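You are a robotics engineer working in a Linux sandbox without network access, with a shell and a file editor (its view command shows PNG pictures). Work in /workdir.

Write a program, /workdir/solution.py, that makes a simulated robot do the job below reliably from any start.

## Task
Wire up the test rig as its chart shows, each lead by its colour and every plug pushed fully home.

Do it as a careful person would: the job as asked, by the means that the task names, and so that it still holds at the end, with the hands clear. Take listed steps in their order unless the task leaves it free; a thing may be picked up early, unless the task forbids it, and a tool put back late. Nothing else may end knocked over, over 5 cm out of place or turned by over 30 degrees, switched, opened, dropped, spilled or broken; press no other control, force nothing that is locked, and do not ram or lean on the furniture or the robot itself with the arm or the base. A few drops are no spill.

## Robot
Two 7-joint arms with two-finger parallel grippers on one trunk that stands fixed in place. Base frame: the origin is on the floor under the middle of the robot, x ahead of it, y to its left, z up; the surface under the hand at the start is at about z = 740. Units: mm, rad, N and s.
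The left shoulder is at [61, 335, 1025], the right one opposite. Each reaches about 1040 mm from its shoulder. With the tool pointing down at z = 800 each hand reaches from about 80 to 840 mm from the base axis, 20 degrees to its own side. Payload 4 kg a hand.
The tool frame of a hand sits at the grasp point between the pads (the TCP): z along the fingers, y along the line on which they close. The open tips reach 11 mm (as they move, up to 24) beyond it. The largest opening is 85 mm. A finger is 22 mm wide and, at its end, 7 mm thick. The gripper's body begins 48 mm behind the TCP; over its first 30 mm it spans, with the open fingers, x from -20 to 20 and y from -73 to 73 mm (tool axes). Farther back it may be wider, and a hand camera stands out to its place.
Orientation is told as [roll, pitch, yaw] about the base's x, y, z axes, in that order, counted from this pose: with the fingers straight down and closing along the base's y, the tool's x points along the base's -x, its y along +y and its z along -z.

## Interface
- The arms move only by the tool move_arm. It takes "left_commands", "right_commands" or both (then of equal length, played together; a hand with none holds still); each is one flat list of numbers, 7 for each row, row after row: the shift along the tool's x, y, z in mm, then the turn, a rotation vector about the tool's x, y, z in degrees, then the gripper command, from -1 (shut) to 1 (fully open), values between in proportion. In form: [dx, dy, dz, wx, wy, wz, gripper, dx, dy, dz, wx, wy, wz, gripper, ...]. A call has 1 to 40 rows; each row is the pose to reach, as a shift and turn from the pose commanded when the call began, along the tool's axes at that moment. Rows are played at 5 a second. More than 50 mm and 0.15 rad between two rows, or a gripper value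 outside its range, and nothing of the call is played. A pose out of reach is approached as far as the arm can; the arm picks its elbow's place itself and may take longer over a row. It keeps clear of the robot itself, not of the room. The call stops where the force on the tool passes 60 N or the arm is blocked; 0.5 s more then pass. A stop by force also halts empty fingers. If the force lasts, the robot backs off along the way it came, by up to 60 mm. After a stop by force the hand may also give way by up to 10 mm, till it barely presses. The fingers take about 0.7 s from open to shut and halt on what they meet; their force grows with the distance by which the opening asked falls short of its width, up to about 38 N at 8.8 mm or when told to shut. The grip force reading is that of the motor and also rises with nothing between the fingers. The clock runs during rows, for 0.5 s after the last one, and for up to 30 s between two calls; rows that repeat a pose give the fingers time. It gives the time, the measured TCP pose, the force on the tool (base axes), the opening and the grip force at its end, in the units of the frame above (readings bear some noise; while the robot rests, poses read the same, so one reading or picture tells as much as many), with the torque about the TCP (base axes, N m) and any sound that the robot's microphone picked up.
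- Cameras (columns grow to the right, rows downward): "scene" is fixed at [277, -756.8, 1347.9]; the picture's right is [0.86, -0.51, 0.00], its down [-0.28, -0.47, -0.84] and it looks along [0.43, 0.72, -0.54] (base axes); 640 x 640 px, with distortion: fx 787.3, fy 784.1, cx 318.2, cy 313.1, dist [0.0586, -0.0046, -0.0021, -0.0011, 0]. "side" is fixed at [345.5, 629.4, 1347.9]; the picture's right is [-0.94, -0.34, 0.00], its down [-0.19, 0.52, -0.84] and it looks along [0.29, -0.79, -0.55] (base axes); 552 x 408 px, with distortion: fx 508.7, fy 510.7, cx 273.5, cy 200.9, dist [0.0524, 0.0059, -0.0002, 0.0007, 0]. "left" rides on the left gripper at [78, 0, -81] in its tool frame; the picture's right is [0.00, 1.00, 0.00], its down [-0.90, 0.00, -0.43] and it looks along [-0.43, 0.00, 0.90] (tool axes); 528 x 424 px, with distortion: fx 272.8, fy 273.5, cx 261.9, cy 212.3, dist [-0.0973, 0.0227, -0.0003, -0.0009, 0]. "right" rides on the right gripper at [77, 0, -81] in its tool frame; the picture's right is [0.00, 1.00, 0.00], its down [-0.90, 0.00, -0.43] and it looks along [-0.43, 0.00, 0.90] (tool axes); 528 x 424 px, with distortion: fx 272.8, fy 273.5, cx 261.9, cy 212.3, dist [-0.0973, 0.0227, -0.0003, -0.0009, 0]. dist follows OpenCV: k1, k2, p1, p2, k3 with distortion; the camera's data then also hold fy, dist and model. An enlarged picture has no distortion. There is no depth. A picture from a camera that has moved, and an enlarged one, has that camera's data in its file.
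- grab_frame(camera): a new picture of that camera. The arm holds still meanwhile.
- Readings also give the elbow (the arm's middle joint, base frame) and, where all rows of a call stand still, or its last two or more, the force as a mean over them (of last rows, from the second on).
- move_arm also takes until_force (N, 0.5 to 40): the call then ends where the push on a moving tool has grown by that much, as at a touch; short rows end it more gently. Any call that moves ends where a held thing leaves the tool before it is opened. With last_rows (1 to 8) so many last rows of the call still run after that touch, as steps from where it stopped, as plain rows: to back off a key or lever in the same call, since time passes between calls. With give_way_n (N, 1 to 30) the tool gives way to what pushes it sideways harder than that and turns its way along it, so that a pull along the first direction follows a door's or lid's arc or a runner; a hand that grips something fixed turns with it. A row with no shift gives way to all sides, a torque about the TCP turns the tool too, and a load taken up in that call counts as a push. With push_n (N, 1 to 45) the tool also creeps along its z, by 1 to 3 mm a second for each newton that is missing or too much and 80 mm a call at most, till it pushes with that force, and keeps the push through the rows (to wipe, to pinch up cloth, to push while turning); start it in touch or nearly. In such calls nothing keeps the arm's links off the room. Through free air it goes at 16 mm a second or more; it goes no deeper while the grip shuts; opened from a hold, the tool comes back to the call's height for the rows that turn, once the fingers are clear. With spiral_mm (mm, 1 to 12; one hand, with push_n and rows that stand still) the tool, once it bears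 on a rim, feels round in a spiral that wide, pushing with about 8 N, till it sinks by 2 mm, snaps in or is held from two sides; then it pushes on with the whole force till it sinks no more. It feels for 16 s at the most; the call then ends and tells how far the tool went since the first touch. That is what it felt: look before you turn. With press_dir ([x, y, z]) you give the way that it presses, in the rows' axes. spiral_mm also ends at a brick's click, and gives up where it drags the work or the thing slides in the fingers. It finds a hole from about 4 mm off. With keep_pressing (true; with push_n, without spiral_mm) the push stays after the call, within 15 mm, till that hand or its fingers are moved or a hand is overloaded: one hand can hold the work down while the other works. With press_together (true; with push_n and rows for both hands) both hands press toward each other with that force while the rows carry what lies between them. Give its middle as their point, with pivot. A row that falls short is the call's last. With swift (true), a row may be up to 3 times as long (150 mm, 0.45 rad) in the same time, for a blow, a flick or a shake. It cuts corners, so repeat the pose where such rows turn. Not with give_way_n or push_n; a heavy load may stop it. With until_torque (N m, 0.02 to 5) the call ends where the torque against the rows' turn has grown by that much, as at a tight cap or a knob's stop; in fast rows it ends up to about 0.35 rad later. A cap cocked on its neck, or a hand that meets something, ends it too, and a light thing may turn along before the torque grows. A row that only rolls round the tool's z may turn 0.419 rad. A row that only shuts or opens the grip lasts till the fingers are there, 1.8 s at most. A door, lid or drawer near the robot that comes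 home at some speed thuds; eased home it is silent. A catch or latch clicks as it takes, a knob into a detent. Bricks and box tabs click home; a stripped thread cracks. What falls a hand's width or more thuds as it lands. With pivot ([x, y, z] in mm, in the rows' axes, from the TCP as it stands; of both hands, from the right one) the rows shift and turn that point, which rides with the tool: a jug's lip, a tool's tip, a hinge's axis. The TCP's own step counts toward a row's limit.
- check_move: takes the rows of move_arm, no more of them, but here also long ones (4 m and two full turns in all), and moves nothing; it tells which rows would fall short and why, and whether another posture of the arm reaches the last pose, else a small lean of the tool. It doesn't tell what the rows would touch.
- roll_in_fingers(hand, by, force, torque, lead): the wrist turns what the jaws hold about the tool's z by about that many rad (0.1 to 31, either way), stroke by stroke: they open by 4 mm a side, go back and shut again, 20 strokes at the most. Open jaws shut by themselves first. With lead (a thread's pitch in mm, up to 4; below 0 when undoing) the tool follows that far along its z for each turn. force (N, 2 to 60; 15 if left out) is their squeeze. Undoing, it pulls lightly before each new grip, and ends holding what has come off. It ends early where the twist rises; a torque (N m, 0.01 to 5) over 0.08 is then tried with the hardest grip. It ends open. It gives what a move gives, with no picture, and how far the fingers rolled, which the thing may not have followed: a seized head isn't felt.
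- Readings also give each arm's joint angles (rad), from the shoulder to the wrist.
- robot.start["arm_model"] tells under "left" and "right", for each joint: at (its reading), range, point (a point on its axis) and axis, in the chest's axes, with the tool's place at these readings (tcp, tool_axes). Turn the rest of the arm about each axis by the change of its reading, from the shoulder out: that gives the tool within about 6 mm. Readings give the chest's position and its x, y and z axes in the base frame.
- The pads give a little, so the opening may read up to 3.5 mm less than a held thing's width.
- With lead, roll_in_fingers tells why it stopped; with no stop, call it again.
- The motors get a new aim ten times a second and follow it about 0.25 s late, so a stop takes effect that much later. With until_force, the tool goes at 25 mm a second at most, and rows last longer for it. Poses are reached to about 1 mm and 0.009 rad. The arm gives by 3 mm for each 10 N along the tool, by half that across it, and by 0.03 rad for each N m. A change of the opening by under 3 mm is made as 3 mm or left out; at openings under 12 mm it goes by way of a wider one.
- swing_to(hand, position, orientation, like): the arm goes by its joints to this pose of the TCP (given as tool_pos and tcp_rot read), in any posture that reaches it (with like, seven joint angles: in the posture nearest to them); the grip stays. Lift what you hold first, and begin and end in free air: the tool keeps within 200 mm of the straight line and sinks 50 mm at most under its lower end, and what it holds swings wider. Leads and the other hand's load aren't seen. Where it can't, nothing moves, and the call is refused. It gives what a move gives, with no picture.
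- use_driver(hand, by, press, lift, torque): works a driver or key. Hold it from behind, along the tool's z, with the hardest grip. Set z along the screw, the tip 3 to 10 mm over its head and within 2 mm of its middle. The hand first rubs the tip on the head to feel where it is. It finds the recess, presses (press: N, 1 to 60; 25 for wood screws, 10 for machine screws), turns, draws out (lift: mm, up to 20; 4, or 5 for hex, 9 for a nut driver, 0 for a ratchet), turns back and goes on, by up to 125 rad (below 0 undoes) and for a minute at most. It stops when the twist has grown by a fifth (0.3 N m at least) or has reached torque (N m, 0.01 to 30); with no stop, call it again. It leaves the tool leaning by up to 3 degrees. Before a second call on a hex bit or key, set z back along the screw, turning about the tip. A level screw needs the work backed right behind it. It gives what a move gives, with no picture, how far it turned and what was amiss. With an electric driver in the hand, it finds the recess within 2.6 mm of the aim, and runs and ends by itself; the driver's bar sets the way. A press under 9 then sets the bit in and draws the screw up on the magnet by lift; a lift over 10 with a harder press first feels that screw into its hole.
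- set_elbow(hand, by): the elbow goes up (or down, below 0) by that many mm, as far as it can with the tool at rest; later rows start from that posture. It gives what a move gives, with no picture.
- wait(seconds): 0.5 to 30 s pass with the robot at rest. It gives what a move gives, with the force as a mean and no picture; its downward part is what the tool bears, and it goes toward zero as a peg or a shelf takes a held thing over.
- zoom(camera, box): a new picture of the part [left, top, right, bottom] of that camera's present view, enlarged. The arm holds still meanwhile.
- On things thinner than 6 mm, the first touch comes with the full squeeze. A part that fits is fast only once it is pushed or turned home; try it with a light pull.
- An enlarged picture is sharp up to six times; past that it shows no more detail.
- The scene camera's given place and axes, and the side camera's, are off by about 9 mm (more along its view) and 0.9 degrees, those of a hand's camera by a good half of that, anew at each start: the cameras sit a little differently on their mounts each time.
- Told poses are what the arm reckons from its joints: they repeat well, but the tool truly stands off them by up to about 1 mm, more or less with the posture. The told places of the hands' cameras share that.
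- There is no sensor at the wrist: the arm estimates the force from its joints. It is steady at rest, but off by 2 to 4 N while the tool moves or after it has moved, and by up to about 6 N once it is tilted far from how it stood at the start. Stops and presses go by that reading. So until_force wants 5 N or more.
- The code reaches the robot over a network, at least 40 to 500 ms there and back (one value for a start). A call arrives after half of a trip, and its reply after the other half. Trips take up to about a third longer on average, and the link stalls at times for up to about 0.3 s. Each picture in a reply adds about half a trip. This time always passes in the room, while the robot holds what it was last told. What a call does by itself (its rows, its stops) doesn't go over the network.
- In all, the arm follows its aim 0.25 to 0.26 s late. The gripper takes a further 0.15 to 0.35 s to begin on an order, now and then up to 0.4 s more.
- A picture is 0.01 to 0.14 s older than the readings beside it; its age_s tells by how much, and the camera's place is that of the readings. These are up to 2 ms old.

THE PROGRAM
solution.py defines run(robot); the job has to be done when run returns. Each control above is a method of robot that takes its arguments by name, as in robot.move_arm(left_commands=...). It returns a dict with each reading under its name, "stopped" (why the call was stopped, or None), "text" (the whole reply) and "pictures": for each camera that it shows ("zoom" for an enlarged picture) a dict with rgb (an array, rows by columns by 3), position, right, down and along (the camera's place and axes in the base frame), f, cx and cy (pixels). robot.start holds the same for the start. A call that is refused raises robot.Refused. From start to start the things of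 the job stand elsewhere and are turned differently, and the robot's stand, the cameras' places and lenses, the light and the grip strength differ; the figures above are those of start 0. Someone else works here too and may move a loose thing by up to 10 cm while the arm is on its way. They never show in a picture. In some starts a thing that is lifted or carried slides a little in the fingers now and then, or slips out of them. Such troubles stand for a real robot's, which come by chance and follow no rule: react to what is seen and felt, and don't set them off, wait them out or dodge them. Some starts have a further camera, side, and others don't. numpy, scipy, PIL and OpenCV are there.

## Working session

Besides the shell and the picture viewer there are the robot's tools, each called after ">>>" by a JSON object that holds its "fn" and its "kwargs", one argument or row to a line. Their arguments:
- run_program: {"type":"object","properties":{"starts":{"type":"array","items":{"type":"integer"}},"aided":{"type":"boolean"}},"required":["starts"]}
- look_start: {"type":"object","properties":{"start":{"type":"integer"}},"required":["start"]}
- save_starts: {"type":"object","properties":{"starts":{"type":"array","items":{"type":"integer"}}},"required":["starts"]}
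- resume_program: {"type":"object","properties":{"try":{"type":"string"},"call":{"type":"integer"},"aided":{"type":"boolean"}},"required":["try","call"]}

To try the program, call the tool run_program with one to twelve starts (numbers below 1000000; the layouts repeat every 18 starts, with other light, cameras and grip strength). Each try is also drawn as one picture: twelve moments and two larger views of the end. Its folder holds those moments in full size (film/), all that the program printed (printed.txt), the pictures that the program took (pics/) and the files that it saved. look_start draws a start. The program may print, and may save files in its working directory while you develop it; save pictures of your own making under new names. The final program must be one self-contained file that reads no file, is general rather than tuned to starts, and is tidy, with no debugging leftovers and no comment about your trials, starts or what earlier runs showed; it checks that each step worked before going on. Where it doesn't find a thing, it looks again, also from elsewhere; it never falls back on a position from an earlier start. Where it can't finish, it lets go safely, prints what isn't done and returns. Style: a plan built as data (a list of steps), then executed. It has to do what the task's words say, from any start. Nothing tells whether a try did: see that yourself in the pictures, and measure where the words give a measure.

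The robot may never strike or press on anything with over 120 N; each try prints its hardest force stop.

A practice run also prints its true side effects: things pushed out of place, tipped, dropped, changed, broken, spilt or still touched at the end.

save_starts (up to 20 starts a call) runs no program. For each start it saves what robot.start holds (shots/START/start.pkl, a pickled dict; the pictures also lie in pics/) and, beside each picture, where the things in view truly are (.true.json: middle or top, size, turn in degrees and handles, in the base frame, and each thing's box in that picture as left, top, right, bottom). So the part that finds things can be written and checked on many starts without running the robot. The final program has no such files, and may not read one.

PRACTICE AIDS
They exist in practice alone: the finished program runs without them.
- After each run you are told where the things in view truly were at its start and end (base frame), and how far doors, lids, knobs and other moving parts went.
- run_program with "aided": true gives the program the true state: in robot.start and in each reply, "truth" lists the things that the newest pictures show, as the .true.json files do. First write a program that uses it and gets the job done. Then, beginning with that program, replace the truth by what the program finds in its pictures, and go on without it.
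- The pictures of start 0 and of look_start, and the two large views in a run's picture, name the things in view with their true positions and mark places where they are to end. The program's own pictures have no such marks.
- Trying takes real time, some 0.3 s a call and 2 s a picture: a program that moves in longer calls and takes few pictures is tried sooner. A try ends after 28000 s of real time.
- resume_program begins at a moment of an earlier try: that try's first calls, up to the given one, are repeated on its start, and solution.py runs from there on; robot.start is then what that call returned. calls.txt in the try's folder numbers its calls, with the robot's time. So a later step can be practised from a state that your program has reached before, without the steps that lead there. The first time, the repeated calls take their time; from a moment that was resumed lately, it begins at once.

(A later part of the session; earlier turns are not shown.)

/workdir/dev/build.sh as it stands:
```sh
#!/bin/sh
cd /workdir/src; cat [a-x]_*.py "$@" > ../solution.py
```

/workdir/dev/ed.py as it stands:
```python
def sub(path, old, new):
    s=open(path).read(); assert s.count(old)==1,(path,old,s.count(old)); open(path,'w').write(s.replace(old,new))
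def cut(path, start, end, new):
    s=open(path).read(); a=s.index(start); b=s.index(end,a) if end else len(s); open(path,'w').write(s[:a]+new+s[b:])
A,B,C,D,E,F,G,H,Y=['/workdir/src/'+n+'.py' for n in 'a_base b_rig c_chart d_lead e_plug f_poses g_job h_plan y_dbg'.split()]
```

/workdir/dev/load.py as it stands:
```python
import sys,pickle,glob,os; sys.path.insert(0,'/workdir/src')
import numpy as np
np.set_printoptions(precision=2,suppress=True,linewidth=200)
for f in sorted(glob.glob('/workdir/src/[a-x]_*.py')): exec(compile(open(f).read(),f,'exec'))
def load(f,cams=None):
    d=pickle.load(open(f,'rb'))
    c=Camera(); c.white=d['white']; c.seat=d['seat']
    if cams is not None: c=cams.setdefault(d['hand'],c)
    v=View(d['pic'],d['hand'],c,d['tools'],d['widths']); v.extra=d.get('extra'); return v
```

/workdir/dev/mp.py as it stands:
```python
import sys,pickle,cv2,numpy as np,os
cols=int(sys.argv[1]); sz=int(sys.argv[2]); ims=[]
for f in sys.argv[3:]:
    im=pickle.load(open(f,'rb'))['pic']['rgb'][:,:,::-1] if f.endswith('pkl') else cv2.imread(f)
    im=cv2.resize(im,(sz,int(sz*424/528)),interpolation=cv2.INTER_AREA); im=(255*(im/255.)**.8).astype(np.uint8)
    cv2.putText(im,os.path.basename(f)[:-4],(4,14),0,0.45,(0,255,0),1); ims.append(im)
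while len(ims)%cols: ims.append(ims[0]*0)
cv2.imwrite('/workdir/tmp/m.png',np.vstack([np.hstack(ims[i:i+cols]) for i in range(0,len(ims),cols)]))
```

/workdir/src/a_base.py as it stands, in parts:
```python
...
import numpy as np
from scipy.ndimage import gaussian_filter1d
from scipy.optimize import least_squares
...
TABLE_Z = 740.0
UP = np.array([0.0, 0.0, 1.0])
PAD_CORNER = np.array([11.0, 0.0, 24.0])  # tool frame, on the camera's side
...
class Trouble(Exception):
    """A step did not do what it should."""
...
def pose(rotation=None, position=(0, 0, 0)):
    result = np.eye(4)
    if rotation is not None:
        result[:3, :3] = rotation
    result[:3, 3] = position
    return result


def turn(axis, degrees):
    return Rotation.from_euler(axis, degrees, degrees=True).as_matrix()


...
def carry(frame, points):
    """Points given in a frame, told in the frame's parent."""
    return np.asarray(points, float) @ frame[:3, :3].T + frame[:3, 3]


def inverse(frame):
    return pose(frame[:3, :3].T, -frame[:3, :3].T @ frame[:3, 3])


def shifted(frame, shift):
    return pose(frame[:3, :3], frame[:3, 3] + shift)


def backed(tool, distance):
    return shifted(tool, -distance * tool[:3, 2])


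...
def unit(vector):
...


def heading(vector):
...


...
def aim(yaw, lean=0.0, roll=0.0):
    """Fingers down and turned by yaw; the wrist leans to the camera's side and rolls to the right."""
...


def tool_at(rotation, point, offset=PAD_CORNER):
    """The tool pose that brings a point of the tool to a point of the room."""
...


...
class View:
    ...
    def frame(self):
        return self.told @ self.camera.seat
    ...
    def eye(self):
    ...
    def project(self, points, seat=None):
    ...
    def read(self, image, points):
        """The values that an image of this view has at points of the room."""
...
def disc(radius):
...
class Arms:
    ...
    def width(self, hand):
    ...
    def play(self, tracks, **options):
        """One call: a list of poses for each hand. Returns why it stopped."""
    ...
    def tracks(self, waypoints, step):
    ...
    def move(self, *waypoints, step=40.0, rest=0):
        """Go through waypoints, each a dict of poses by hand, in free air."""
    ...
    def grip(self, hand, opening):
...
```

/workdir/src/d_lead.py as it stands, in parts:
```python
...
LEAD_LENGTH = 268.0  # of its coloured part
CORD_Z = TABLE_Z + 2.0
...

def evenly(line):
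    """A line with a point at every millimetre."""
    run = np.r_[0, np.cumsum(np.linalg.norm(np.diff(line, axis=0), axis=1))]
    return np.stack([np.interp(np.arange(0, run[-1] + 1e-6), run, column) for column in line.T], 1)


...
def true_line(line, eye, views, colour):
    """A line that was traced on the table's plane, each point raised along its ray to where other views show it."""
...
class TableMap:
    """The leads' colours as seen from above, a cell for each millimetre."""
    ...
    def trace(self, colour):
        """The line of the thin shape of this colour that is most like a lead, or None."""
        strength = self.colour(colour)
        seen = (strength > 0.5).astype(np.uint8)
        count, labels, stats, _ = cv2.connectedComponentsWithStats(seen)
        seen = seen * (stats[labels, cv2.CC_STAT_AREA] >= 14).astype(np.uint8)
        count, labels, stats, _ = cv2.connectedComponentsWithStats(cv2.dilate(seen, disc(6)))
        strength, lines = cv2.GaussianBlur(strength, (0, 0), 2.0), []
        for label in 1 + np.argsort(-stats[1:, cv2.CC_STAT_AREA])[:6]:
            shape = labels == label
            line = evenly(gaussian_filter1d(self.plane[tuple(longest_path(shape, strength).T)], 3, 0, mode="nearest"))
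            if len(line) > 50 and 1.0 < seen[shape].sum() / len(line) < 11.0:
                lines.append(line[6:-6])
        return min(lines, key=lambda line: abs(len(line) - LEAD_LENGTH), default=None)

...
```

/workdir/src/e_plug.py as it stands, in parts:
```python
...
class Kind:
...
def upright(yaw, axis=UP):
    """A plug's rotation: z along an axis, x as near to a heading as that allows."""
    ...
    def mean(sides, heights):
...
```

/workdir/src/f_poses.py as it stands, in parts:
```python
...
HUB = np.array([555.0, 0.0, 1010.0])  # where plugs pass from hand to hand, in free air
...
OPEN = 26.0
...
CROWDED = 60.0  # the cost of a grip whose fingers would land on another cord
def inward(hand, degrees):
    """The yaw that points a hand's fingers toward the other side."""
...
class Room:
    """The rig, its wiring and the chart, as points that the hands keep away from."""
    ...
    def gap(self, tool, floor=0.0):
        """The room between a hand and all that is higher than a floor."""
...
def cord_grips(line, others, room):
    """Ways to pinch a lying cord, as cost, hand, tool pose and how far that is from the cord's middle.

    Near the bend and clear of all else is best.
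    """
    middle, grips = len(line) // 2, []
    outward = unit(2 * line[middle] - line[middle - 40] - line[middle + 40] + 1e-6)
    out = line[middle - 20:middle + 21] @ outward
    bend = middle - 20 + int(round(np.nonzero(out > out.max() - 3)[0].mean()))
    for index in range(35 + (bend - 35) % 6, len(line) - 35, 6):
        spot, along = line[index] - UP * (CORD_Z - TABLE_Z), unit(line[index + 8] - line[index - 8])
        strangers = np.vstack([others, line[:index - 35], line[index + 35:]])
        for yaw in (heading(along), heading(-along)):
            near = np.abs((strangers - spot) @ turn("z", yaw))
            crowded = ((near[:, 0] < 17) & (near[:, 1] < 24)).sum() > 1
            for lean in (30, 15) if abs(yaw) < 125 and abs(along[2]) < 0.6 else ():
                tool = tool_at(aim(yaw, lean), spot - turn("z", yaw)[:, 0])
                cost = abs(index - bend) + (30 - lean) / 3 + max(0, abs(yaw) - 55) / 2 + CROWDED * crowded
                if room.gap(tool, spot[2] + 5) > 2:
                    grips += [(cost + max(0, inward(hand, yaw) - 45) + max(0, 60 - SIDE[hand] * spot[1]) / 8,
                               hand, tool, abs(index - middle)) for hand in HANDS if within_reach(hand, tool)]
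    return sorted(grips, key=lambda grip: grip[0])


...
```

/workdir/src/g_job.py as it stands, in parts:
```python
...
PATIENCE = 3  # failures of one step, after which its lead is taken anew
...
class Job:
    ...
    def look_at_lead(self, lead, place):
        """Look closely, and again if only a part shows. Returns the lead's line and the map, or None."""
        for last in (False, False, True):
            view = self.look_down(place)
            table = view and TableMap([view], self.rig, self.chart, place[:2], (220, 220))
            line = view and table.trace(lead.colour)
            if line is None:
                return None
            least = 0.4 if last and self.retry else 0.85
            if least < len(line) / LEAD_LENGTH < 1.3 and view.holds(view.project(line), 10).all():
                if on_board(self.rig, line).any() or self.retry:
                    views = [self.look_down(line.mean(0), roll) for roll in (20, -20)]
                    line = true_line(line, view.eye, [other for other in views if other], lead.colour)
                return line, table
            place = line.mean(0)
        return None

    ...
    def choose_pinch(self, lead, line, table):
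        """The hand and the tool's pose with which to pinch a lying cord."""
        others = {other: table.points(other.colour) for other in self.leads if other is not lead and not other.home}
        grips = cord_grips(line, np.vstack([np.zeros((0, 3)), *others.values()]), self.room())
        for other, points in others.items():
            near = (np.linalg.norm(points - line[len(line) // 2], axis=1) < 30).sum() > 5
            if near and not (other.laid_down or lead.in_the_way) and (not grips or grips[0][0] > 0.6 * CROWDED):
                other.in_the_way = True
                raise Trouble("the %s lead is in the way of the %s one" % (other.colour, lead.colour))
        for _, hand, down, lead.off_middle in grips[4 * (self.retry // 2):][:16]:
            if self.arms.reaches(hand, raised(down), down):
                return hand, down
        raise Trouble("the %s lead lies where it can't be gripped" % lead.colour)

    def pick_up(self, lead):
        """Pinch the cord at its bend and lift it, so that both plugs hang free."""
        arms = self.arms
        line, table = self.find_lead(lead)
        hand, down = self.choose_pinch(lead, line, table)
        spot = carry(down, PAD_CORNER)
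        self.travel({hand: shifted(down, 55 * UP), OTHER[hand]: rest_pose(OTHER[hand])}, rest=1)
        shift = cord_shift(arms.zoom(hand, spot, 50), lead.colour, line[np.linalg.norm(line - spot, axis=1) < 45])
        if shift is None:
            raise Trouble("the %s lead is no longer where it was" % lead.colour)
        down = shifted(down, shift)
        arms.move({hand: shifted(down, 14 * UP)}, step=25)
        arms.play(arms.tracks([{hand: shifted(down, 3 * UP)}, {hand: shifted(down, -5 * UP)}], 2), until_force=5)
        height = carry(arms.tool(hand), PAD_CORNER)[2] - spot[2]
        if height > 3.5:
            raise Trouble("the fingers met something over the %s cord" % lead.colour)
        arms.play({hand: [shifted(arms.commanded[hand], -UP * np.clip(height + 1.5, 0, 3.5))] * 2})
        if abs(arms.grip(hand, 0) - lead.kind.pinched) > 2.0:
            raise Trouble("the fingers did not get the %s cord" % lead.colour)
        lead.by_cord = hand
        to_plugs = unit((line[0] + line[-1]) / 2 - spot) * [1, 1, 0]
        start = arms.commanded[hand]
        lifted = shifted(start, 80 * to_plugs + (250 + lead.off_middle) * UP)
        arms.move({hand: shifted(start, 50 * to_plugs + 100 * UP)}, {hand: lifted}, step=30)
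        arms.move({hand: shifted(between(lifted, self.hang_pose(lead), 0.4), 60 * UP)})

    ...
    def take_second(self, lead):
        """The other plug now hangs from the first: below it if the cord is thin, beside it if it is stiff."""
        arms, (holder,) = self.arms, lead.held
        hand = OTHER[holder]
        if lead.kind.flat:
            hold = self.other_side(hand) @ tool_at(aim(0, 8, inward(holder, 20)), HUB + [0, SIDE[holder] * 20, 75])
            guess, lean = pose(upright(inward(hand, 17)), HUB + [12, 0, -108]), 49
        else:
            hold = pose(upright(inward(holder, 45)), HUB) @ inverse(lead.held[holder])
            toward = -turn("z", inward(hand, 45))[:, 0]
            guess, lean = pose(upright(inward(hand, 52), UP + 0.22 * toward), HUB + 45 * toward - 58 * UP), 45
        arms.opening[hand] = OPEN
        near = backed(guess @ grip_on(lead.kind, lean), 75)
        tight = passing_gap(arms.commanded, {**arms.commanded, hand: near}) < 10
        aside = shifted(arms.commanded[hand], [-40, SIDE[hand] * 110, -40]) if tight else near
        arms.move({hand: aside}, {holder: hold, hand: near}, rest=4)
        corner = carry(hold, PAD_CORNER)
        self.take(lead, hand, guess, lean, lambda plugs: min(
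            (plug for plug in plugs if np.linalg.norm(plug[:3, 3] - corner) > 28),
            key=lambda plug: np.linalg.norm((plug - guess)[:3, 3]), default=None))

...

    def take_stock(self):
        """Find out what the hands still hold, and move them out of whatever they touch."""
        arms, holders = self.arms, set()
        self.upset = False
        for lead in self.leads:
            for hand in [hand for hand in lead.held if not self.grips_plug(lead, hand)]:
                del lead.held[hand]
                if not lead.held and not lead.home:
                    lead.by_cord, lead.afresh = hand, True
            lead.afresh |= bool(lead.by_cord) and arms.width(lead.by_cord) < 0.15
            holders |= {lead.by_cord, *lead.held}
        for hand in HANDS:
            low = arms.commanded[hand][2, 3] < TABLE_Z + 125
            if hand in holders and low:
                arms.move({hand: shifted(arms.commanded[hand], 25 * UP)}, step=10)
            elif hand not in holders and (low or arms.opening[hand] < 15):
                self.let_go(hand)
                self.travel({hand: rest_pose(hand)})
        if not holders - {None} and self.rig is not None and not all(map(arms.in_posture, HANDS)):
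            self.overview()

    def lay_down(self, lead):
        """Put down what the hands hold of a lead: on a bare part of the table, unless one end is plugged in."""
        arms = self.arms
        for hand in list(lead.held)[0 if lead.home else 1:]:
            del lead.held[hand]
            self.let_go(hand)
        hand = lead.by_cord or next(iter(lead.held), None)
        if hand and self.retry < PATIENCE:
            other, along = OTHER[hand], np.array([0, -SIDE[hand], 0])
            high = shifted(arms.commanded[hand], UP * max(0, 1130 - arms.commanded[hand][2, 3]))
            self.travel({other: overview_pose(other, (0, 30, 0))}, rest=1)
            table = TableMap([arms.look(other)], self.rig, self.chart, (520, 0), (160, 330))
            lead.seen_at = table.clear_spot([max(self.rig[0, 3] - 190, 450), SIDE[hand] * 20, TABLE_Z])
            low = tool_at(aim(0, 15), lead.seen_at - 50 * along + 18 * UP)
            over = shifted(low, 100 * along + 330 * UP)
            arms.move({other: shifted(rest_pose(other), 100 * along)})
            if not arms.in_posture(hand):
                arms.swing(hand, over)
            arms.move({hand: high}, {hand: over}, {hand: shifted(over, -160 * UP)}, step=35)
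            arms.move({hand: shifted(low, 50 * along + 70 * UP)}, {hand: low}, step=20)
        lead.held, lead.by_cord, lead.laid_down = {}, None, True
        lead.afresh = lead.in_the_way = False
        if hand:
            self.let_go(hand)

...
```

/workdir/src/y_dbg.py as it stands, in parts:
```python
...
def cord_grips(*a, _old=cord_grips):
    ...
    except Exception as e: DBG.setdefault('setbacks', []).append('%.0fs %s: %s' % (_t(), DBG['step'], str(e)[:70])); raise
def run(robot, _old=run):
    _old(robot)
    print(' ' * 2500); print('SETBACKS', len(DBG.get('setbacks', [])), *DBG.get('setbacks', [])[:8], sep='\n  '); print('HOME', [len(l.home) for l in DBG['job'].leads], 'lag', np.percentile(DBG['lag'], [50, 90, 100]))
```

>>> {"fn": "resume_program", "kwargs": {
  "try": "016_start1",
  "call": 277
}}

```text
start 1: the program ran to its end; ended at 314 s after 28 calls; force stops 0; side effects: none; picture: runs/021_start1/film.png
truly, at the start (base frame, mm): blue lead middle [829.0, -321.0, 743.0]; blue plug middle [787.0, -255.0, 745.0], turned 17.0 degrees; blue plug middle [827.0, -243.0, 745.0], turned 17.0 degrees; yellow lead middle [716.0, -294.0, 743.0]; yellow plug middle [689.0, -220.0, 745.0], turned 5.0 degrees; yellow plug middle [731.0, -217.0, 745.0], turned 5.0 degrees; orange lead middle [598.0, -225.0, 743.0]; orange plug middle [572.0, -151.0, 745.0], turned 4.0 degrees; orange plug middle [614.0, -148.0, 745.0], turned 4.0 degrees; green lead middle [720.0, 282.0, 742.0]; green plug middle [723.0, 208.0, 743.0], turned 20.0 degrees; green plug middle [763.0, 222.0, 743.0], turned 20.0 degrees; purple lead middle [526.0, 162.0, 742.0]; purple plug middle [535.0, 89.0, 743.0], turned 23.0 degrees; purple plug middle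 [574.0, 105.0, 743.0], turned 23.0 degrees
truly, at the end (base frame, mm): blue lead middle [744.0, -81.0, 880.0]; blue plug middle [743.0, -134.0, 824.0], turned 20.0 degrees; blue plug middle [743.0, -45.0, 793.0], turned 59.0 degrees; yellow lead middle [718.0, -82.0, 880.0]; yellow plug middle [715.0, -134.0, 823.0], turned 16.0 degrees; yellow plug middle [715.0, -45.0, 794.0], turned 56.0 degrees; orange lead middle [688.0, -81.0, 880.0]; orange plug middle [687.0, -133.0, 824.0], turned 9.0 degrees; orange plug middle [687.0, -45.0, 793.0], turned 60.0 degrees; green lead middle [720.0, 282.0, 742.0]; green plug middle [723.0, 208.0, 743.0], turned 20.0 degrees; green plug middle [763.0, 222.0, 743.0], turned 20.0 degrees; purple lead middle [534.0, 171.0, 742.0]; purple plug middle [543.0, 85.0, 743.0], turned 24.0 degrees; purple plug middle [615.0, 153.0, 743.0], turned 54.0 degrees; motor heatsink middle [610.0, 500.0, 749.0], turned -90.0 degrees
corner [504.73189073 203.60044155 739.56991845] [-0.1  1.7  4. ]
8 width 1.2 force 45.6 [1.  0.  4.1] lifted 1.2 44.6 None
corner [503.95733227 203.40252083 739.65688226] [0.1 1.2 4.9]
15 width 0.9 force 44.3 [-0.1  1.6  4.9] lifted 0.9 44.8 None
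corner [504.62536106 203.93675615 739.85102095] [0.  0.1 3.1]
3 width 1.6 force 44.9 [ 1.9 -0.5  3. ] lifted 1.6 45.1 None
corner [504.47893346 203.84791315 739.51892389] [0.  0.4 6. ]
30 width 1.2 force 45.0 [ 0.2 -0.2  5.4] lifted 0.9 45.0 None
```

```bash
cd /workdir; sed -n 20,62p runs/018_start8/printed.txt | grep -v "margins\|elbow" | sed "s/array//g; s/  */ /g; s/'//g" | cut -c1-260; python3 dev/mp.py 4 400 runs/018_start8/01[6-9]* runs/018_start8/02[0-7]*
```

```text
[39 s c31 p14] take_first blue [] w 24.5 3.1
 ! c33 [heard: thud]
setback: FAULT blue right
[46 s c34 p14] take_stock [] w 24.5 0.0
[46 s c34 p14] lay_down blue [] w 24.5 0.0
 grip right 26.0 -> 26.0 corner [ 445.2 -104.7 760.1]
[59 s c41 p15] pick_up blue [] w 24.5 26.0
 line 334 z [742. 742. 742. 742. 742. 742. 742. 742. 742. 742. 742. 742.] grips [(1, l, 27, 8), (6, l, 27, 8), (7, l, 12, 2)]
 cord shift [0. 0. 0.] at [410.8 34.8 742. ]
 ! c47 ["stopped in row 10 (left hand): the force on the tool changed by as much as was asked; the commanded pose now lies on the rows line, as far along as the tool got"]
 grip left 0 -> 3.1 corner [403.1 47.5 740.5]
[78 s c52 p17] take_first blue [] w 3.1 22.9
 p18 plugs [(([-4.2, 7.9, -4.3]), tilt, ([-5.5, 7. , 56.3]), yaw 8, err, ([ 0.9, -1.3, 1.1])), (([ 26. , -24.3, 22.4]), tilt, ([-6.5, 9.4, 55.8]), yaw 3, err, ([ 2.8, -0.7, 0.7]))] true 
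 choice tool z [ 65.5 52.5 -54.4] yaw 45
 p19 plugs [(([-2.6, 1.2, 1.2]), tilt, ([-6. , 11.3, 55.5]), yaw -4, err, ([-0.3, -0.2, 2. ]))] true 
 choice tool z [ 66.6 54.4 -51.1] yaw 45
 grip right 0 -> 9.9 corner [ 586.5 0.3 1040.5]
 grip left 26.0 -> 26.4 corner [ 541.3 2.2 1141.9]
[91 s c61 p19] take_second blue [] w 26.4 9.9
 p20 plugs [(([31.5, -2. , 44. ]), tilt, ([-12.3, -7.6, 55.1]), yaw 14, err, ([-1.2, 0.3, 1.4]))] true 
 p21 plugs [(([35. , -2.3, 43.5]), tilt, ([-11.5, -7.1, 55.4]), yaw -8, err, ([2.4, 0.1, 1.8]))] true 
 p22 plugs [(([33.9, -1.9, 43.9]), tilt, ([-8.9, -7.5, 55.8]), yaw -20, err, ([1.5, 0.5, 2.3]))] true 
setback: no blue plug hangs in sight
[99 s c68 p22] take_stock [] w 26.4 9.9
[99 s c68 p22] take_second blue [] w 26.4 9.9
 p23 plugs [(([31.6, -1.6, 43.2]), tilt, ([-11.8, -8. , 55.2]), yaw -7, err, ([-0.2, 0.1, 2.5]))] true 
 p24 plugs [(([28. , -1.3, 43.4]), tilt, ([-12.6, -6.7, 55.2]), yaw 0, err, ([-3.9, 0.5, 2.7])), (([-62.7, 2.6, -47.3]), tilt, ([-25.9, -5.1, 50.5]), yaw 11, err, ([-96. , 4.6, -88.4]))] true 
setback: the blue plug hangs where it cant be taken
[104 s c73 p24] take_stock [] w 26.4 9.9
[104 s c73 p24] take_second blue [] w 26.4 9.9
 p25 plugs [(([31.4, -1. , 43.2]), tilt, ([-12.3, -8.4, 55. ]), yaw 13, err, ([-0.5, 0.6, 1.5]))] true 
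 p26 plugs [(([23.5, -0.4, 44.4]), tilt, ([-13.8, -7.1, 54.8]), yaw -11, err, ([-8.5, 1.4, 2.7])), (([-60. , 2.9, -49.1]), tilt, ([-25.2, -5.4, 50.9]), yaw 0, err, ([-93.1, 4.8, -91.2]))] true 
setback: the blue plug hangs where it cant be taken
[110 s c78 p26] take_stock [] w 26.4 9.9
[110 s c78 p26] lay_down blue [] w 26.4 9.9
```

View /workdir/tmp/m.png

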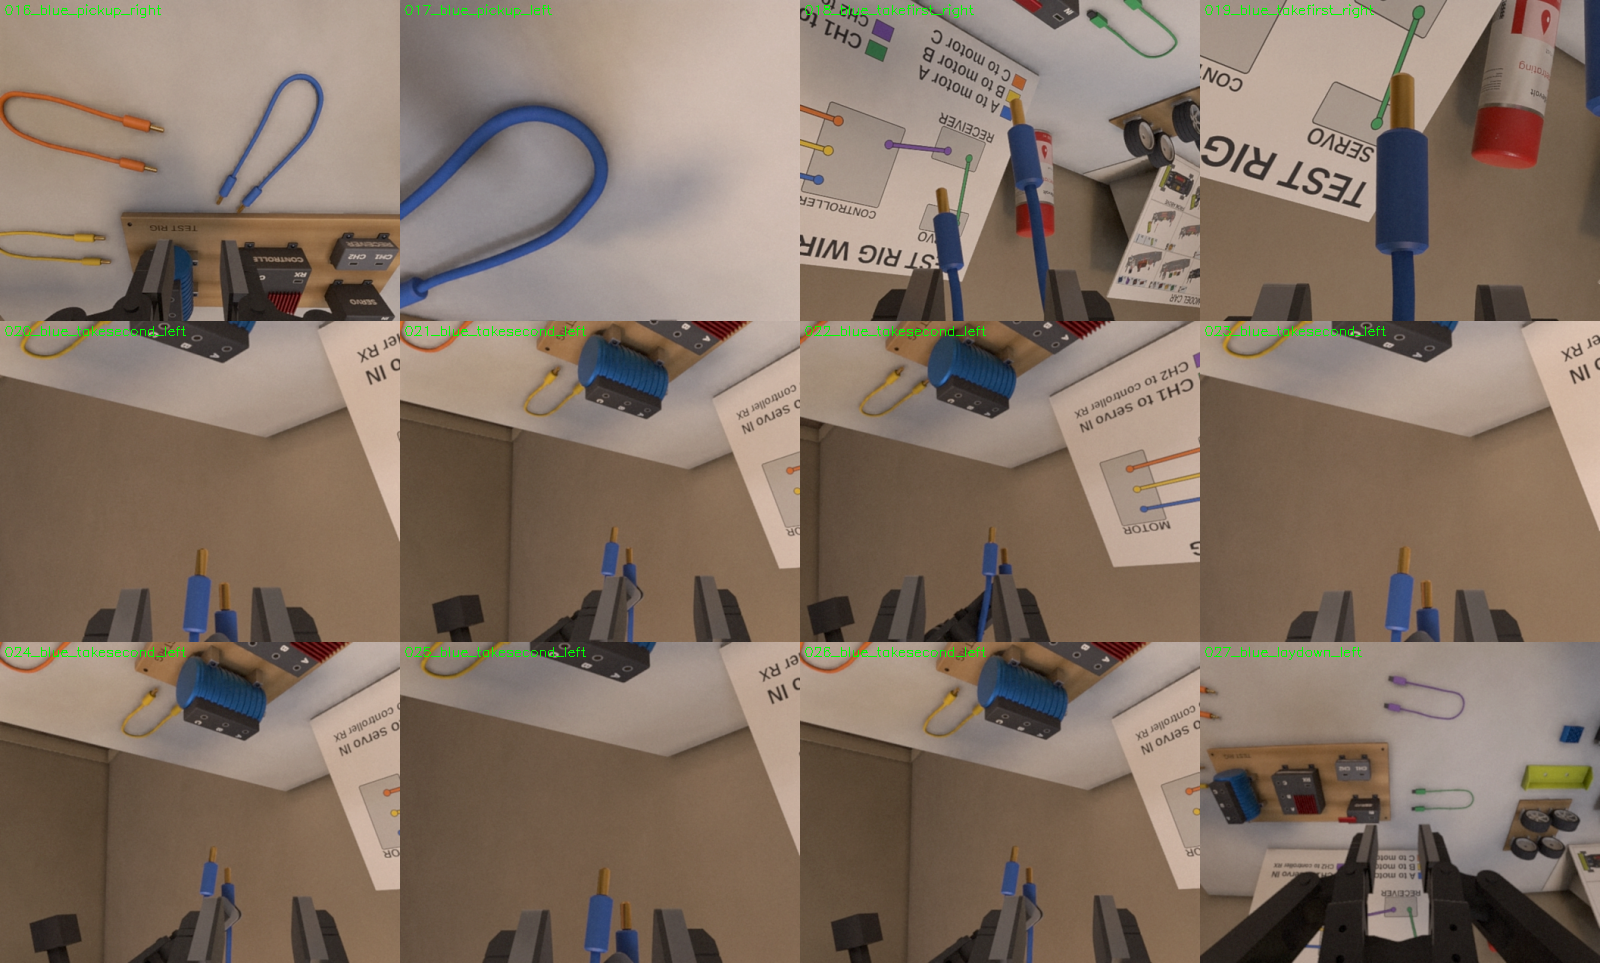

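```bash
cd /workdir; cat > tmp/e1.py <<'E'
exec(open('/workdir/dev/ed.py').read())
sub(D,'''def evenly(line):''','''def opened(shape, seen):
    """The shape of a lead; where its plugs touch or its ends cross, the loop is cut between them."""
    holes = np.argwhere(binary_fill_holes(shape) & ~shape)
    plugs = np.argwhere(cv2.morphologyEx(seen * shape, cv2.MORPH_OPEN, disc(3)))
    if not len(holes) or not len(plugs):
        return shape
    start = holes[np.linalg.norm(holes - plugs.mean(0), axis=1).argmin()]
    end = start + 150 * unit(plugs.mean(0) - start + 1e-6)
    parts = cv2.line(shape.astype(np.uint8), start[::-1].tolist(), end[::-1].astype(int).tolist(), 0, 2)
    _, labels, stats, _ = cv2.connectedComponentsWithStats(parts)
    return labels == 1 + stats[1:, cv2.CC_STAT_AREA].argmax()


def evenly(line):''')
sub(A,'from scipy.ndimage import gaussian_filter1d','from scipy.ndimage import binary_fill_holes, gaussian_filter1d')
sub(D,'''            shape = labels == label
''','''            shape = opened(labels == label, seen)
''')
E
python3 tmp/e1.py; cat > dev/t_loop.py <<'E'
from load import *
fs=sys.argv[1:]; ims=[]
for f in fs:
    v=load(f); e=v.extra; fr=v.frame; d=fr[:3,:3]@np.r_[(v.size/2-v.centre)/v.focal,1]; c=v.eye+d*(CORD_Z-v.eye[2])/d[2]
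    T=TableMap([v],e['rig'],e['chart'],c[:2],(220,220)); line=T.trace(e['colour'])
    im=v.rgb[:,:,::-1].copy()
    if line is not None: cv2.polylines(im,[v.project(line).astype(np.int32)],False,(0,0,255),1)
    cv2.putText(im,f.split('/')[-2][4:]+' '+f.split('/')[-1][:3]+' '+str(line is not None and len(line)),(4,20),0,0.7,(0,0,0),2); ims.append(cv2.resize(im,(400,320),interpolation=cv2.INTER_AREA))
while len(ims)%4: ims.append(ims[0]*0)
cv2.imwrite('/workdir/tmp/m.png',np.vstack([np.hstack(ims[i:i+4]) for i in range(0,len(ims),4)]))
E
cd dev; python3 t_loop.py ../runs/018_start8/016* ../runs/018_start8/028* ../runs/018_start10/051* ../runs/018_start15/069* ../runs/018_start4/091* ../runs/018_start6/095* ../runs/018_start6/096* $(ls ../runs/018_start9/*yellow_pickup* | sed -n 3p)
```

```text
(no output)
```

View /workdir/tmp/m.png

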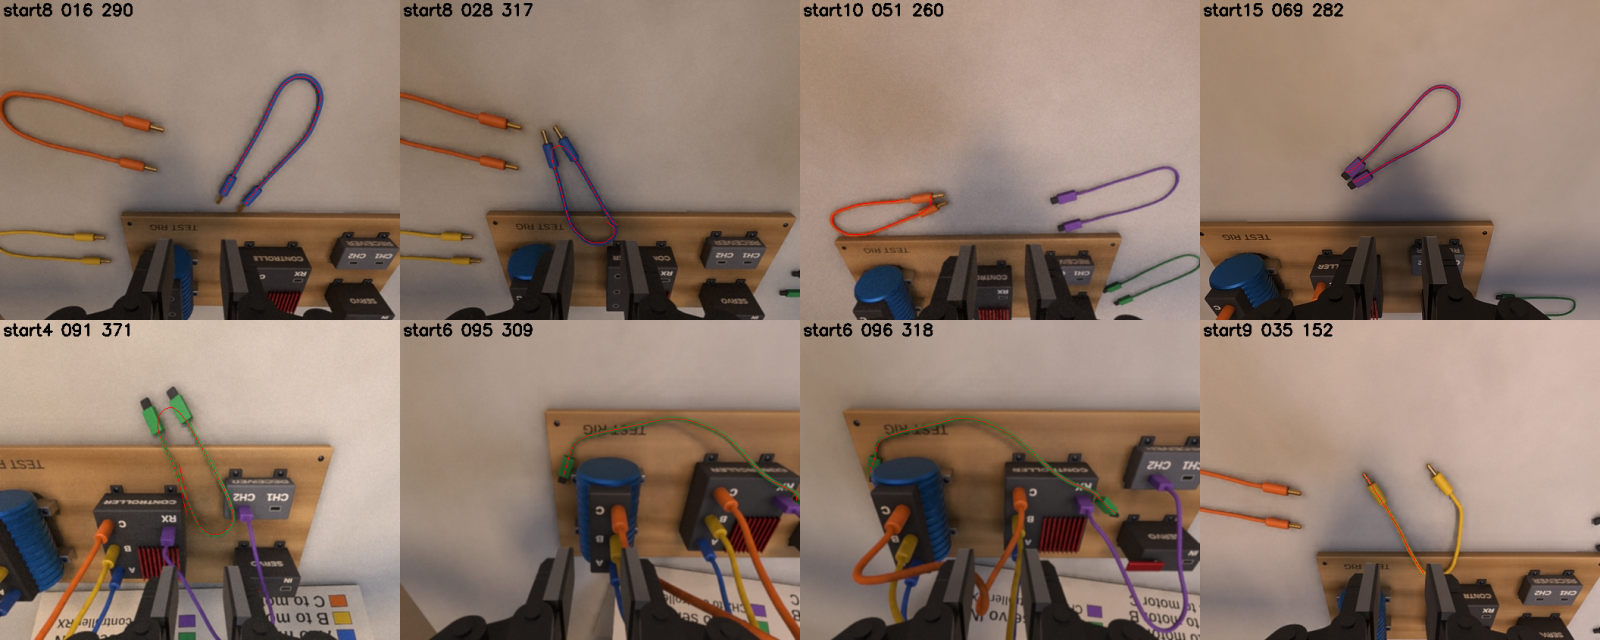

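```bash
cd /workdir; cat > tmp/e2.py <<'E'
exec(open('/workdir/dev/ed.py').read())
sub(D,"unit(plugs.mean(0) - start + 1e-6)","unit(plugs.mean(0) - holes.mean(0) + 1e-6)")
sub(G,"if least < len(line) / LEAD_LENGTH < 1.3 and","if least < len(line) / LEAD_LENGTH < 1.45 and")
sub(G,'''        arms.play({hand: [shifted(arms.commanded[hand], -UP * np.clip(height + 1.5, 0, 3.5))] * 2})
        if abs(arms.grip(hand, 0) - lead.kind.pinched) > 2.0:
            raise Trouble("the fingers did not get the %s cord" % lead.colour)
''','''        if abs(self.pinch(hand, shifted(arms.commanded[hand], -UP * np.clip(height + 1.5, 0, 3.5))) - lead.kind.pinched) > 2:
            raise Trouble("the fingers did not get the %s cord" % lead.colour)
''')
sub(G,'''    def pick_up(self, lead):''','''    def pinch(self, hand, tool):
        """Shut the fingers on a cord; where they hardly feel it, again a little farther along. Returns the width."""
        arms = self.arms
        for along in (0, 4, -4):
            if along:
                arms.grip(hand, 14)
            arms.play({hand: [shifted(tool, along * np.cross(tool[:3, 1], UP))] * 2})
            if arms.grip(hand, 0) > 0.5:
                break
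        return arms.width(hand)

    def pick_up(self, lead):''')
sub(G,'''            hold = pose(upright(inward(holder, 45)), HUB) @ inverse(lead.held[holder])
            toward = -turn("z", inward(hand, 45))[:, 0]
            guess, lean = pose(upright(inward(hand, 52), UP + 0.22 * toward), HUB + 45 * toward - 58 * UP), 45
''','''            toward, tilt = -turn("z", inward(hand, 45))[:, 0], (0, 0.55, -0.25)[self.retry % PATIENCE]
            hold = pose(upright(inward(holder, 45), UP + tilt * toward), HUB) @ inverse(lead.held[holder])
            guess = pose(upright(inward(hand, 52), UP + 0.22 * toward), HUB + (45 + 40 * tilt) * toward - 58 * UP)
            lean = 45
''')
sub(G,'''    def take_stock(self):''','''    def unhook(self, hand):
        """Draw a hand that has lost its plug back with the fingers down, so that the cord slides off them."""
        tool = self.arms.commanded[hand]
        ahead = unit(np.cross(tool[:3, 1], UP))
        self.arms.grip(hand, OPEN + 10)
        clear = tool_at(aim(heading(ahead)), carry(tool, PAD_CORNER) - 90 * ahead + 30 * UP)
        self.arms.move({hand: backed(tool, 20)}, {hand: clear}, step=15, rest=4)

    def take_stock(self):''')
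sub(G,'''                if not lead.held and not lead.home:
                    lead.by_cord, lead.afresh = hand, True
''','''                if lead.held or lead.home:
                    self.unhook(hand)
                else:
                    lead.by_cord, lead.afresh = hand, True
''')
sub(G,'''            arms.move({hand: shifted(low, 50 * along + 70 * UP)}, {hand: low}, step=20)
''','''            arms.move({hand: shifted(low, 50 * along + 70 * UP)}, step=20)
            arms.play(arms.tracks([{hand: low}], 5), until_force=9)
''')
E
python3 tmp/e2.py; cd dev; python3 t_loop.py ../runs/018_start4/091*; cat > t_rigpick.py <<'E'
from load import *
fs=sorted(glob.glob('/workdir/runs/018_start6/*green_pickup*'))
v=load(fs[4]); e=v.extra; d=v.frame[:3,:3]@np.r_[(v.size/2-v.centre)/v.focal,1]; c=v.eye+d*(CORD_Z-v.eye[2])/d[2]
T=TableMap([v],e['rig'],e['chart'],c[:2],(220,220)); line=T.trace('green'); line=true_line(line,v.eye,[load(fs[5]),load(fs[6])],'green')
print(carry(inverse(e['rig']),line[::20]).round())
room=Room(e['rig'],e['chart'],[('motor A','controller A'),('motor B','controller B'),('motor C','controller C'),('controller RX','receiver CH2')])
for i in range(40,len(line)-35,20):
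    spot=line[i]-2*UP; al=unit(line[i+8]-line[i-8]); o=[]
    for yaw in (heading(al),heading(-al)):
        o.append((round(yaw),[round(room.gap(tool_at(aim(yaw,lean,roll),spot),spot[2]+5)) for lean,roll in ((30,0),(15,0),(20,20),(20,-20),(20,30),(20,-30))]))
    print(i,o)
print([(round(c),h[0],round(heading(-t[:3,0])),o) for c,h,t,o in cord_grips(line,np.zeros((0,3)),room)[:5]])
E
python3 t_rigpick.py
```

```text
[[ -31. -141.  -34.]
 [ -48. -131.  -34.]
 [ -63. -119.  -34.]
 [ -70. -100.  -31.]
 [ -74.  -81.  -29.]
 [ -79.  -62.  -25.]
 [ -82.  -43.  -20.]
 [ -80.  -24.  -13.]
 [ -72.   -7.   -7.]
 [ -60.    9.   -4.]
 [ -49.   24.    0.]
 [ -38.   41.    0.]
 [ -30.   59.    0.]
 [ -18.   75.    0.]]
40 [(120, [-20, -17, -24, -18, -23, -11]), (-60, [-20, -20, -15, -38, -9, -39])]
60 [(104, [-18, -19, -23, -15, -24, -6]), (-76, [-20, -20, -12, -36, -5, -38])]
80 [(104, [-18, -19, -31, -11, -36, -1]), (-76, [-20, -19, -7, -41, 0, -39])]
100 [(106, [-20, -20, -38, -6, -40, 4]), (-74, [-18, -18, -1, -38, 5, -38])]
120 [(91, [-21, -19, -39, 1, -39, 10]), (-89, [-19, -20, 6, -39, 11, -39])]
140 [(72, [-19, -19, -39, 10, -38, 20]), (-108, [-21, -19, -4, -41, 14, -39])]
160 [(60, [-13, -18, -33, 7, -36, 11]), (-120, [-20, -23, -18, -35, -13, -38])]
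180 [(51, [-16, -20, -31, -3, -40, 0]), (-129, [-20, -20, -18, -32, -18, -39])]
200 [(53, [-19, -22, -28, -14, -39, -7]), (-127, [-22, -19, -17, -21, -16, -35])]
220 [(64, [-21, -19, -28, -14, -38, -14]), (-116, [-21, -20, -19, -20, -18, -24])]
[]
```

View /workdir/tmp/m.png

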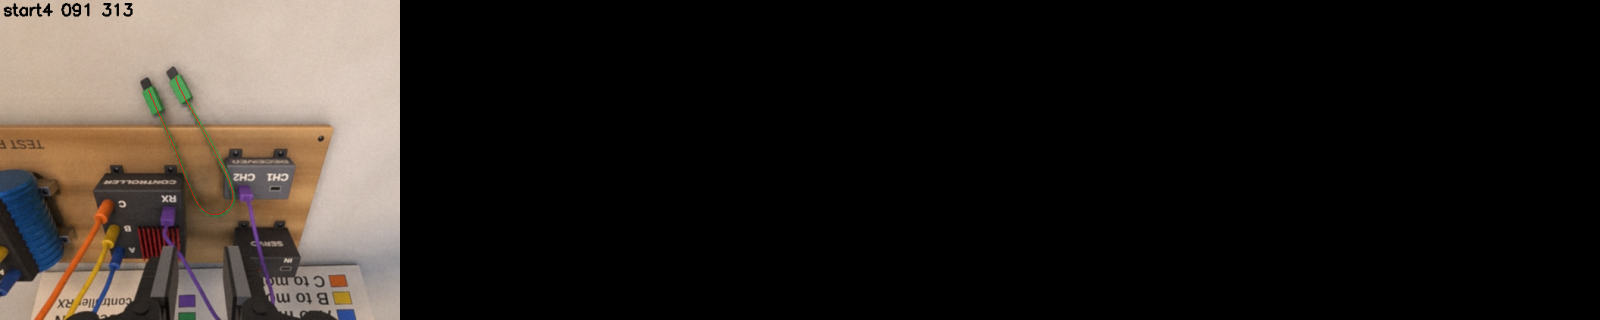

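```bash
cd /workdir; cat > tmp/e3.py <<'E'
exec(open('/workdir/dev/ed.py').read())
sub(F,'''            for lean in (30, 15) if abs(yaw) < 125 and abs(along[2]) < 0.6 else ():
                tool = tool_at(aim(yaw, lean), spot - turn("z", yaw)[:, 0])
                cost = abs(index - bend) + (30 - lean) / 3 + max(0, abs(yaw) - 55) / 2 + CROWDED * crowded
''','''            for lean, roll in slants if abs(yaw) < 125 and abs(along[2]) < 0.6 else ():
                tool = tool_at(aim(yaw, lean, roll), spot - turn("z", yaw)[:, 0])
                cost = abs(index - bend) + (30 - lean) / 3 + abs(roll) + max(0, abs(yaw) - 55) / 2 + CROWDED * crowded
''')
sub(F,'''        for yaw in (heading(along), heading(-along)):
''','''        slants = [(30, 0), (15, 0)] + [(20, roll) for roll in (20, -20, 32, -32) if spot[2] > TABLE_Z + 16]
        for yaw in (heading(along), heading(-along)):
''')
sub(G,"if near and not (other.laid_down or lead.in_the_way) and (not grips or grips[0][0] > 0.6 * CROWDED):","if near and not (other.laid_down or lead.in_the_way) and (not grips or grips[0][0] > 0.6 * CROWDED):")
s=open(Y).read()
s=s.replace("""def run(robot, _old=run):
    _old(robot)
    print(' ' * 2500); print(""","""def run(robot, _old=run):
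    import sys; out = sys.stdout; sys.stdout = open('log.txt', 'w', buffering=1)
    try: _old(robot)
    finally: sys.stdout = out
    print(open('log.txt').read().splitlines()[-1][:200]); print(""")
open(Y,'w').write(s)
E
python3 tmp/e3.py; cd dev; python3 t_rigpick.py | tail -1; cd ..; dev/build.sh y_dbg.py y_fault.py; python3 -c "import solution"
```

```text
[(43, 'l', 82, 0), (47, 'l', 78, 6), (51, 'l', 75, 12), (53, 'l', 87, 6), (54, 'l', 71, 18)]
```

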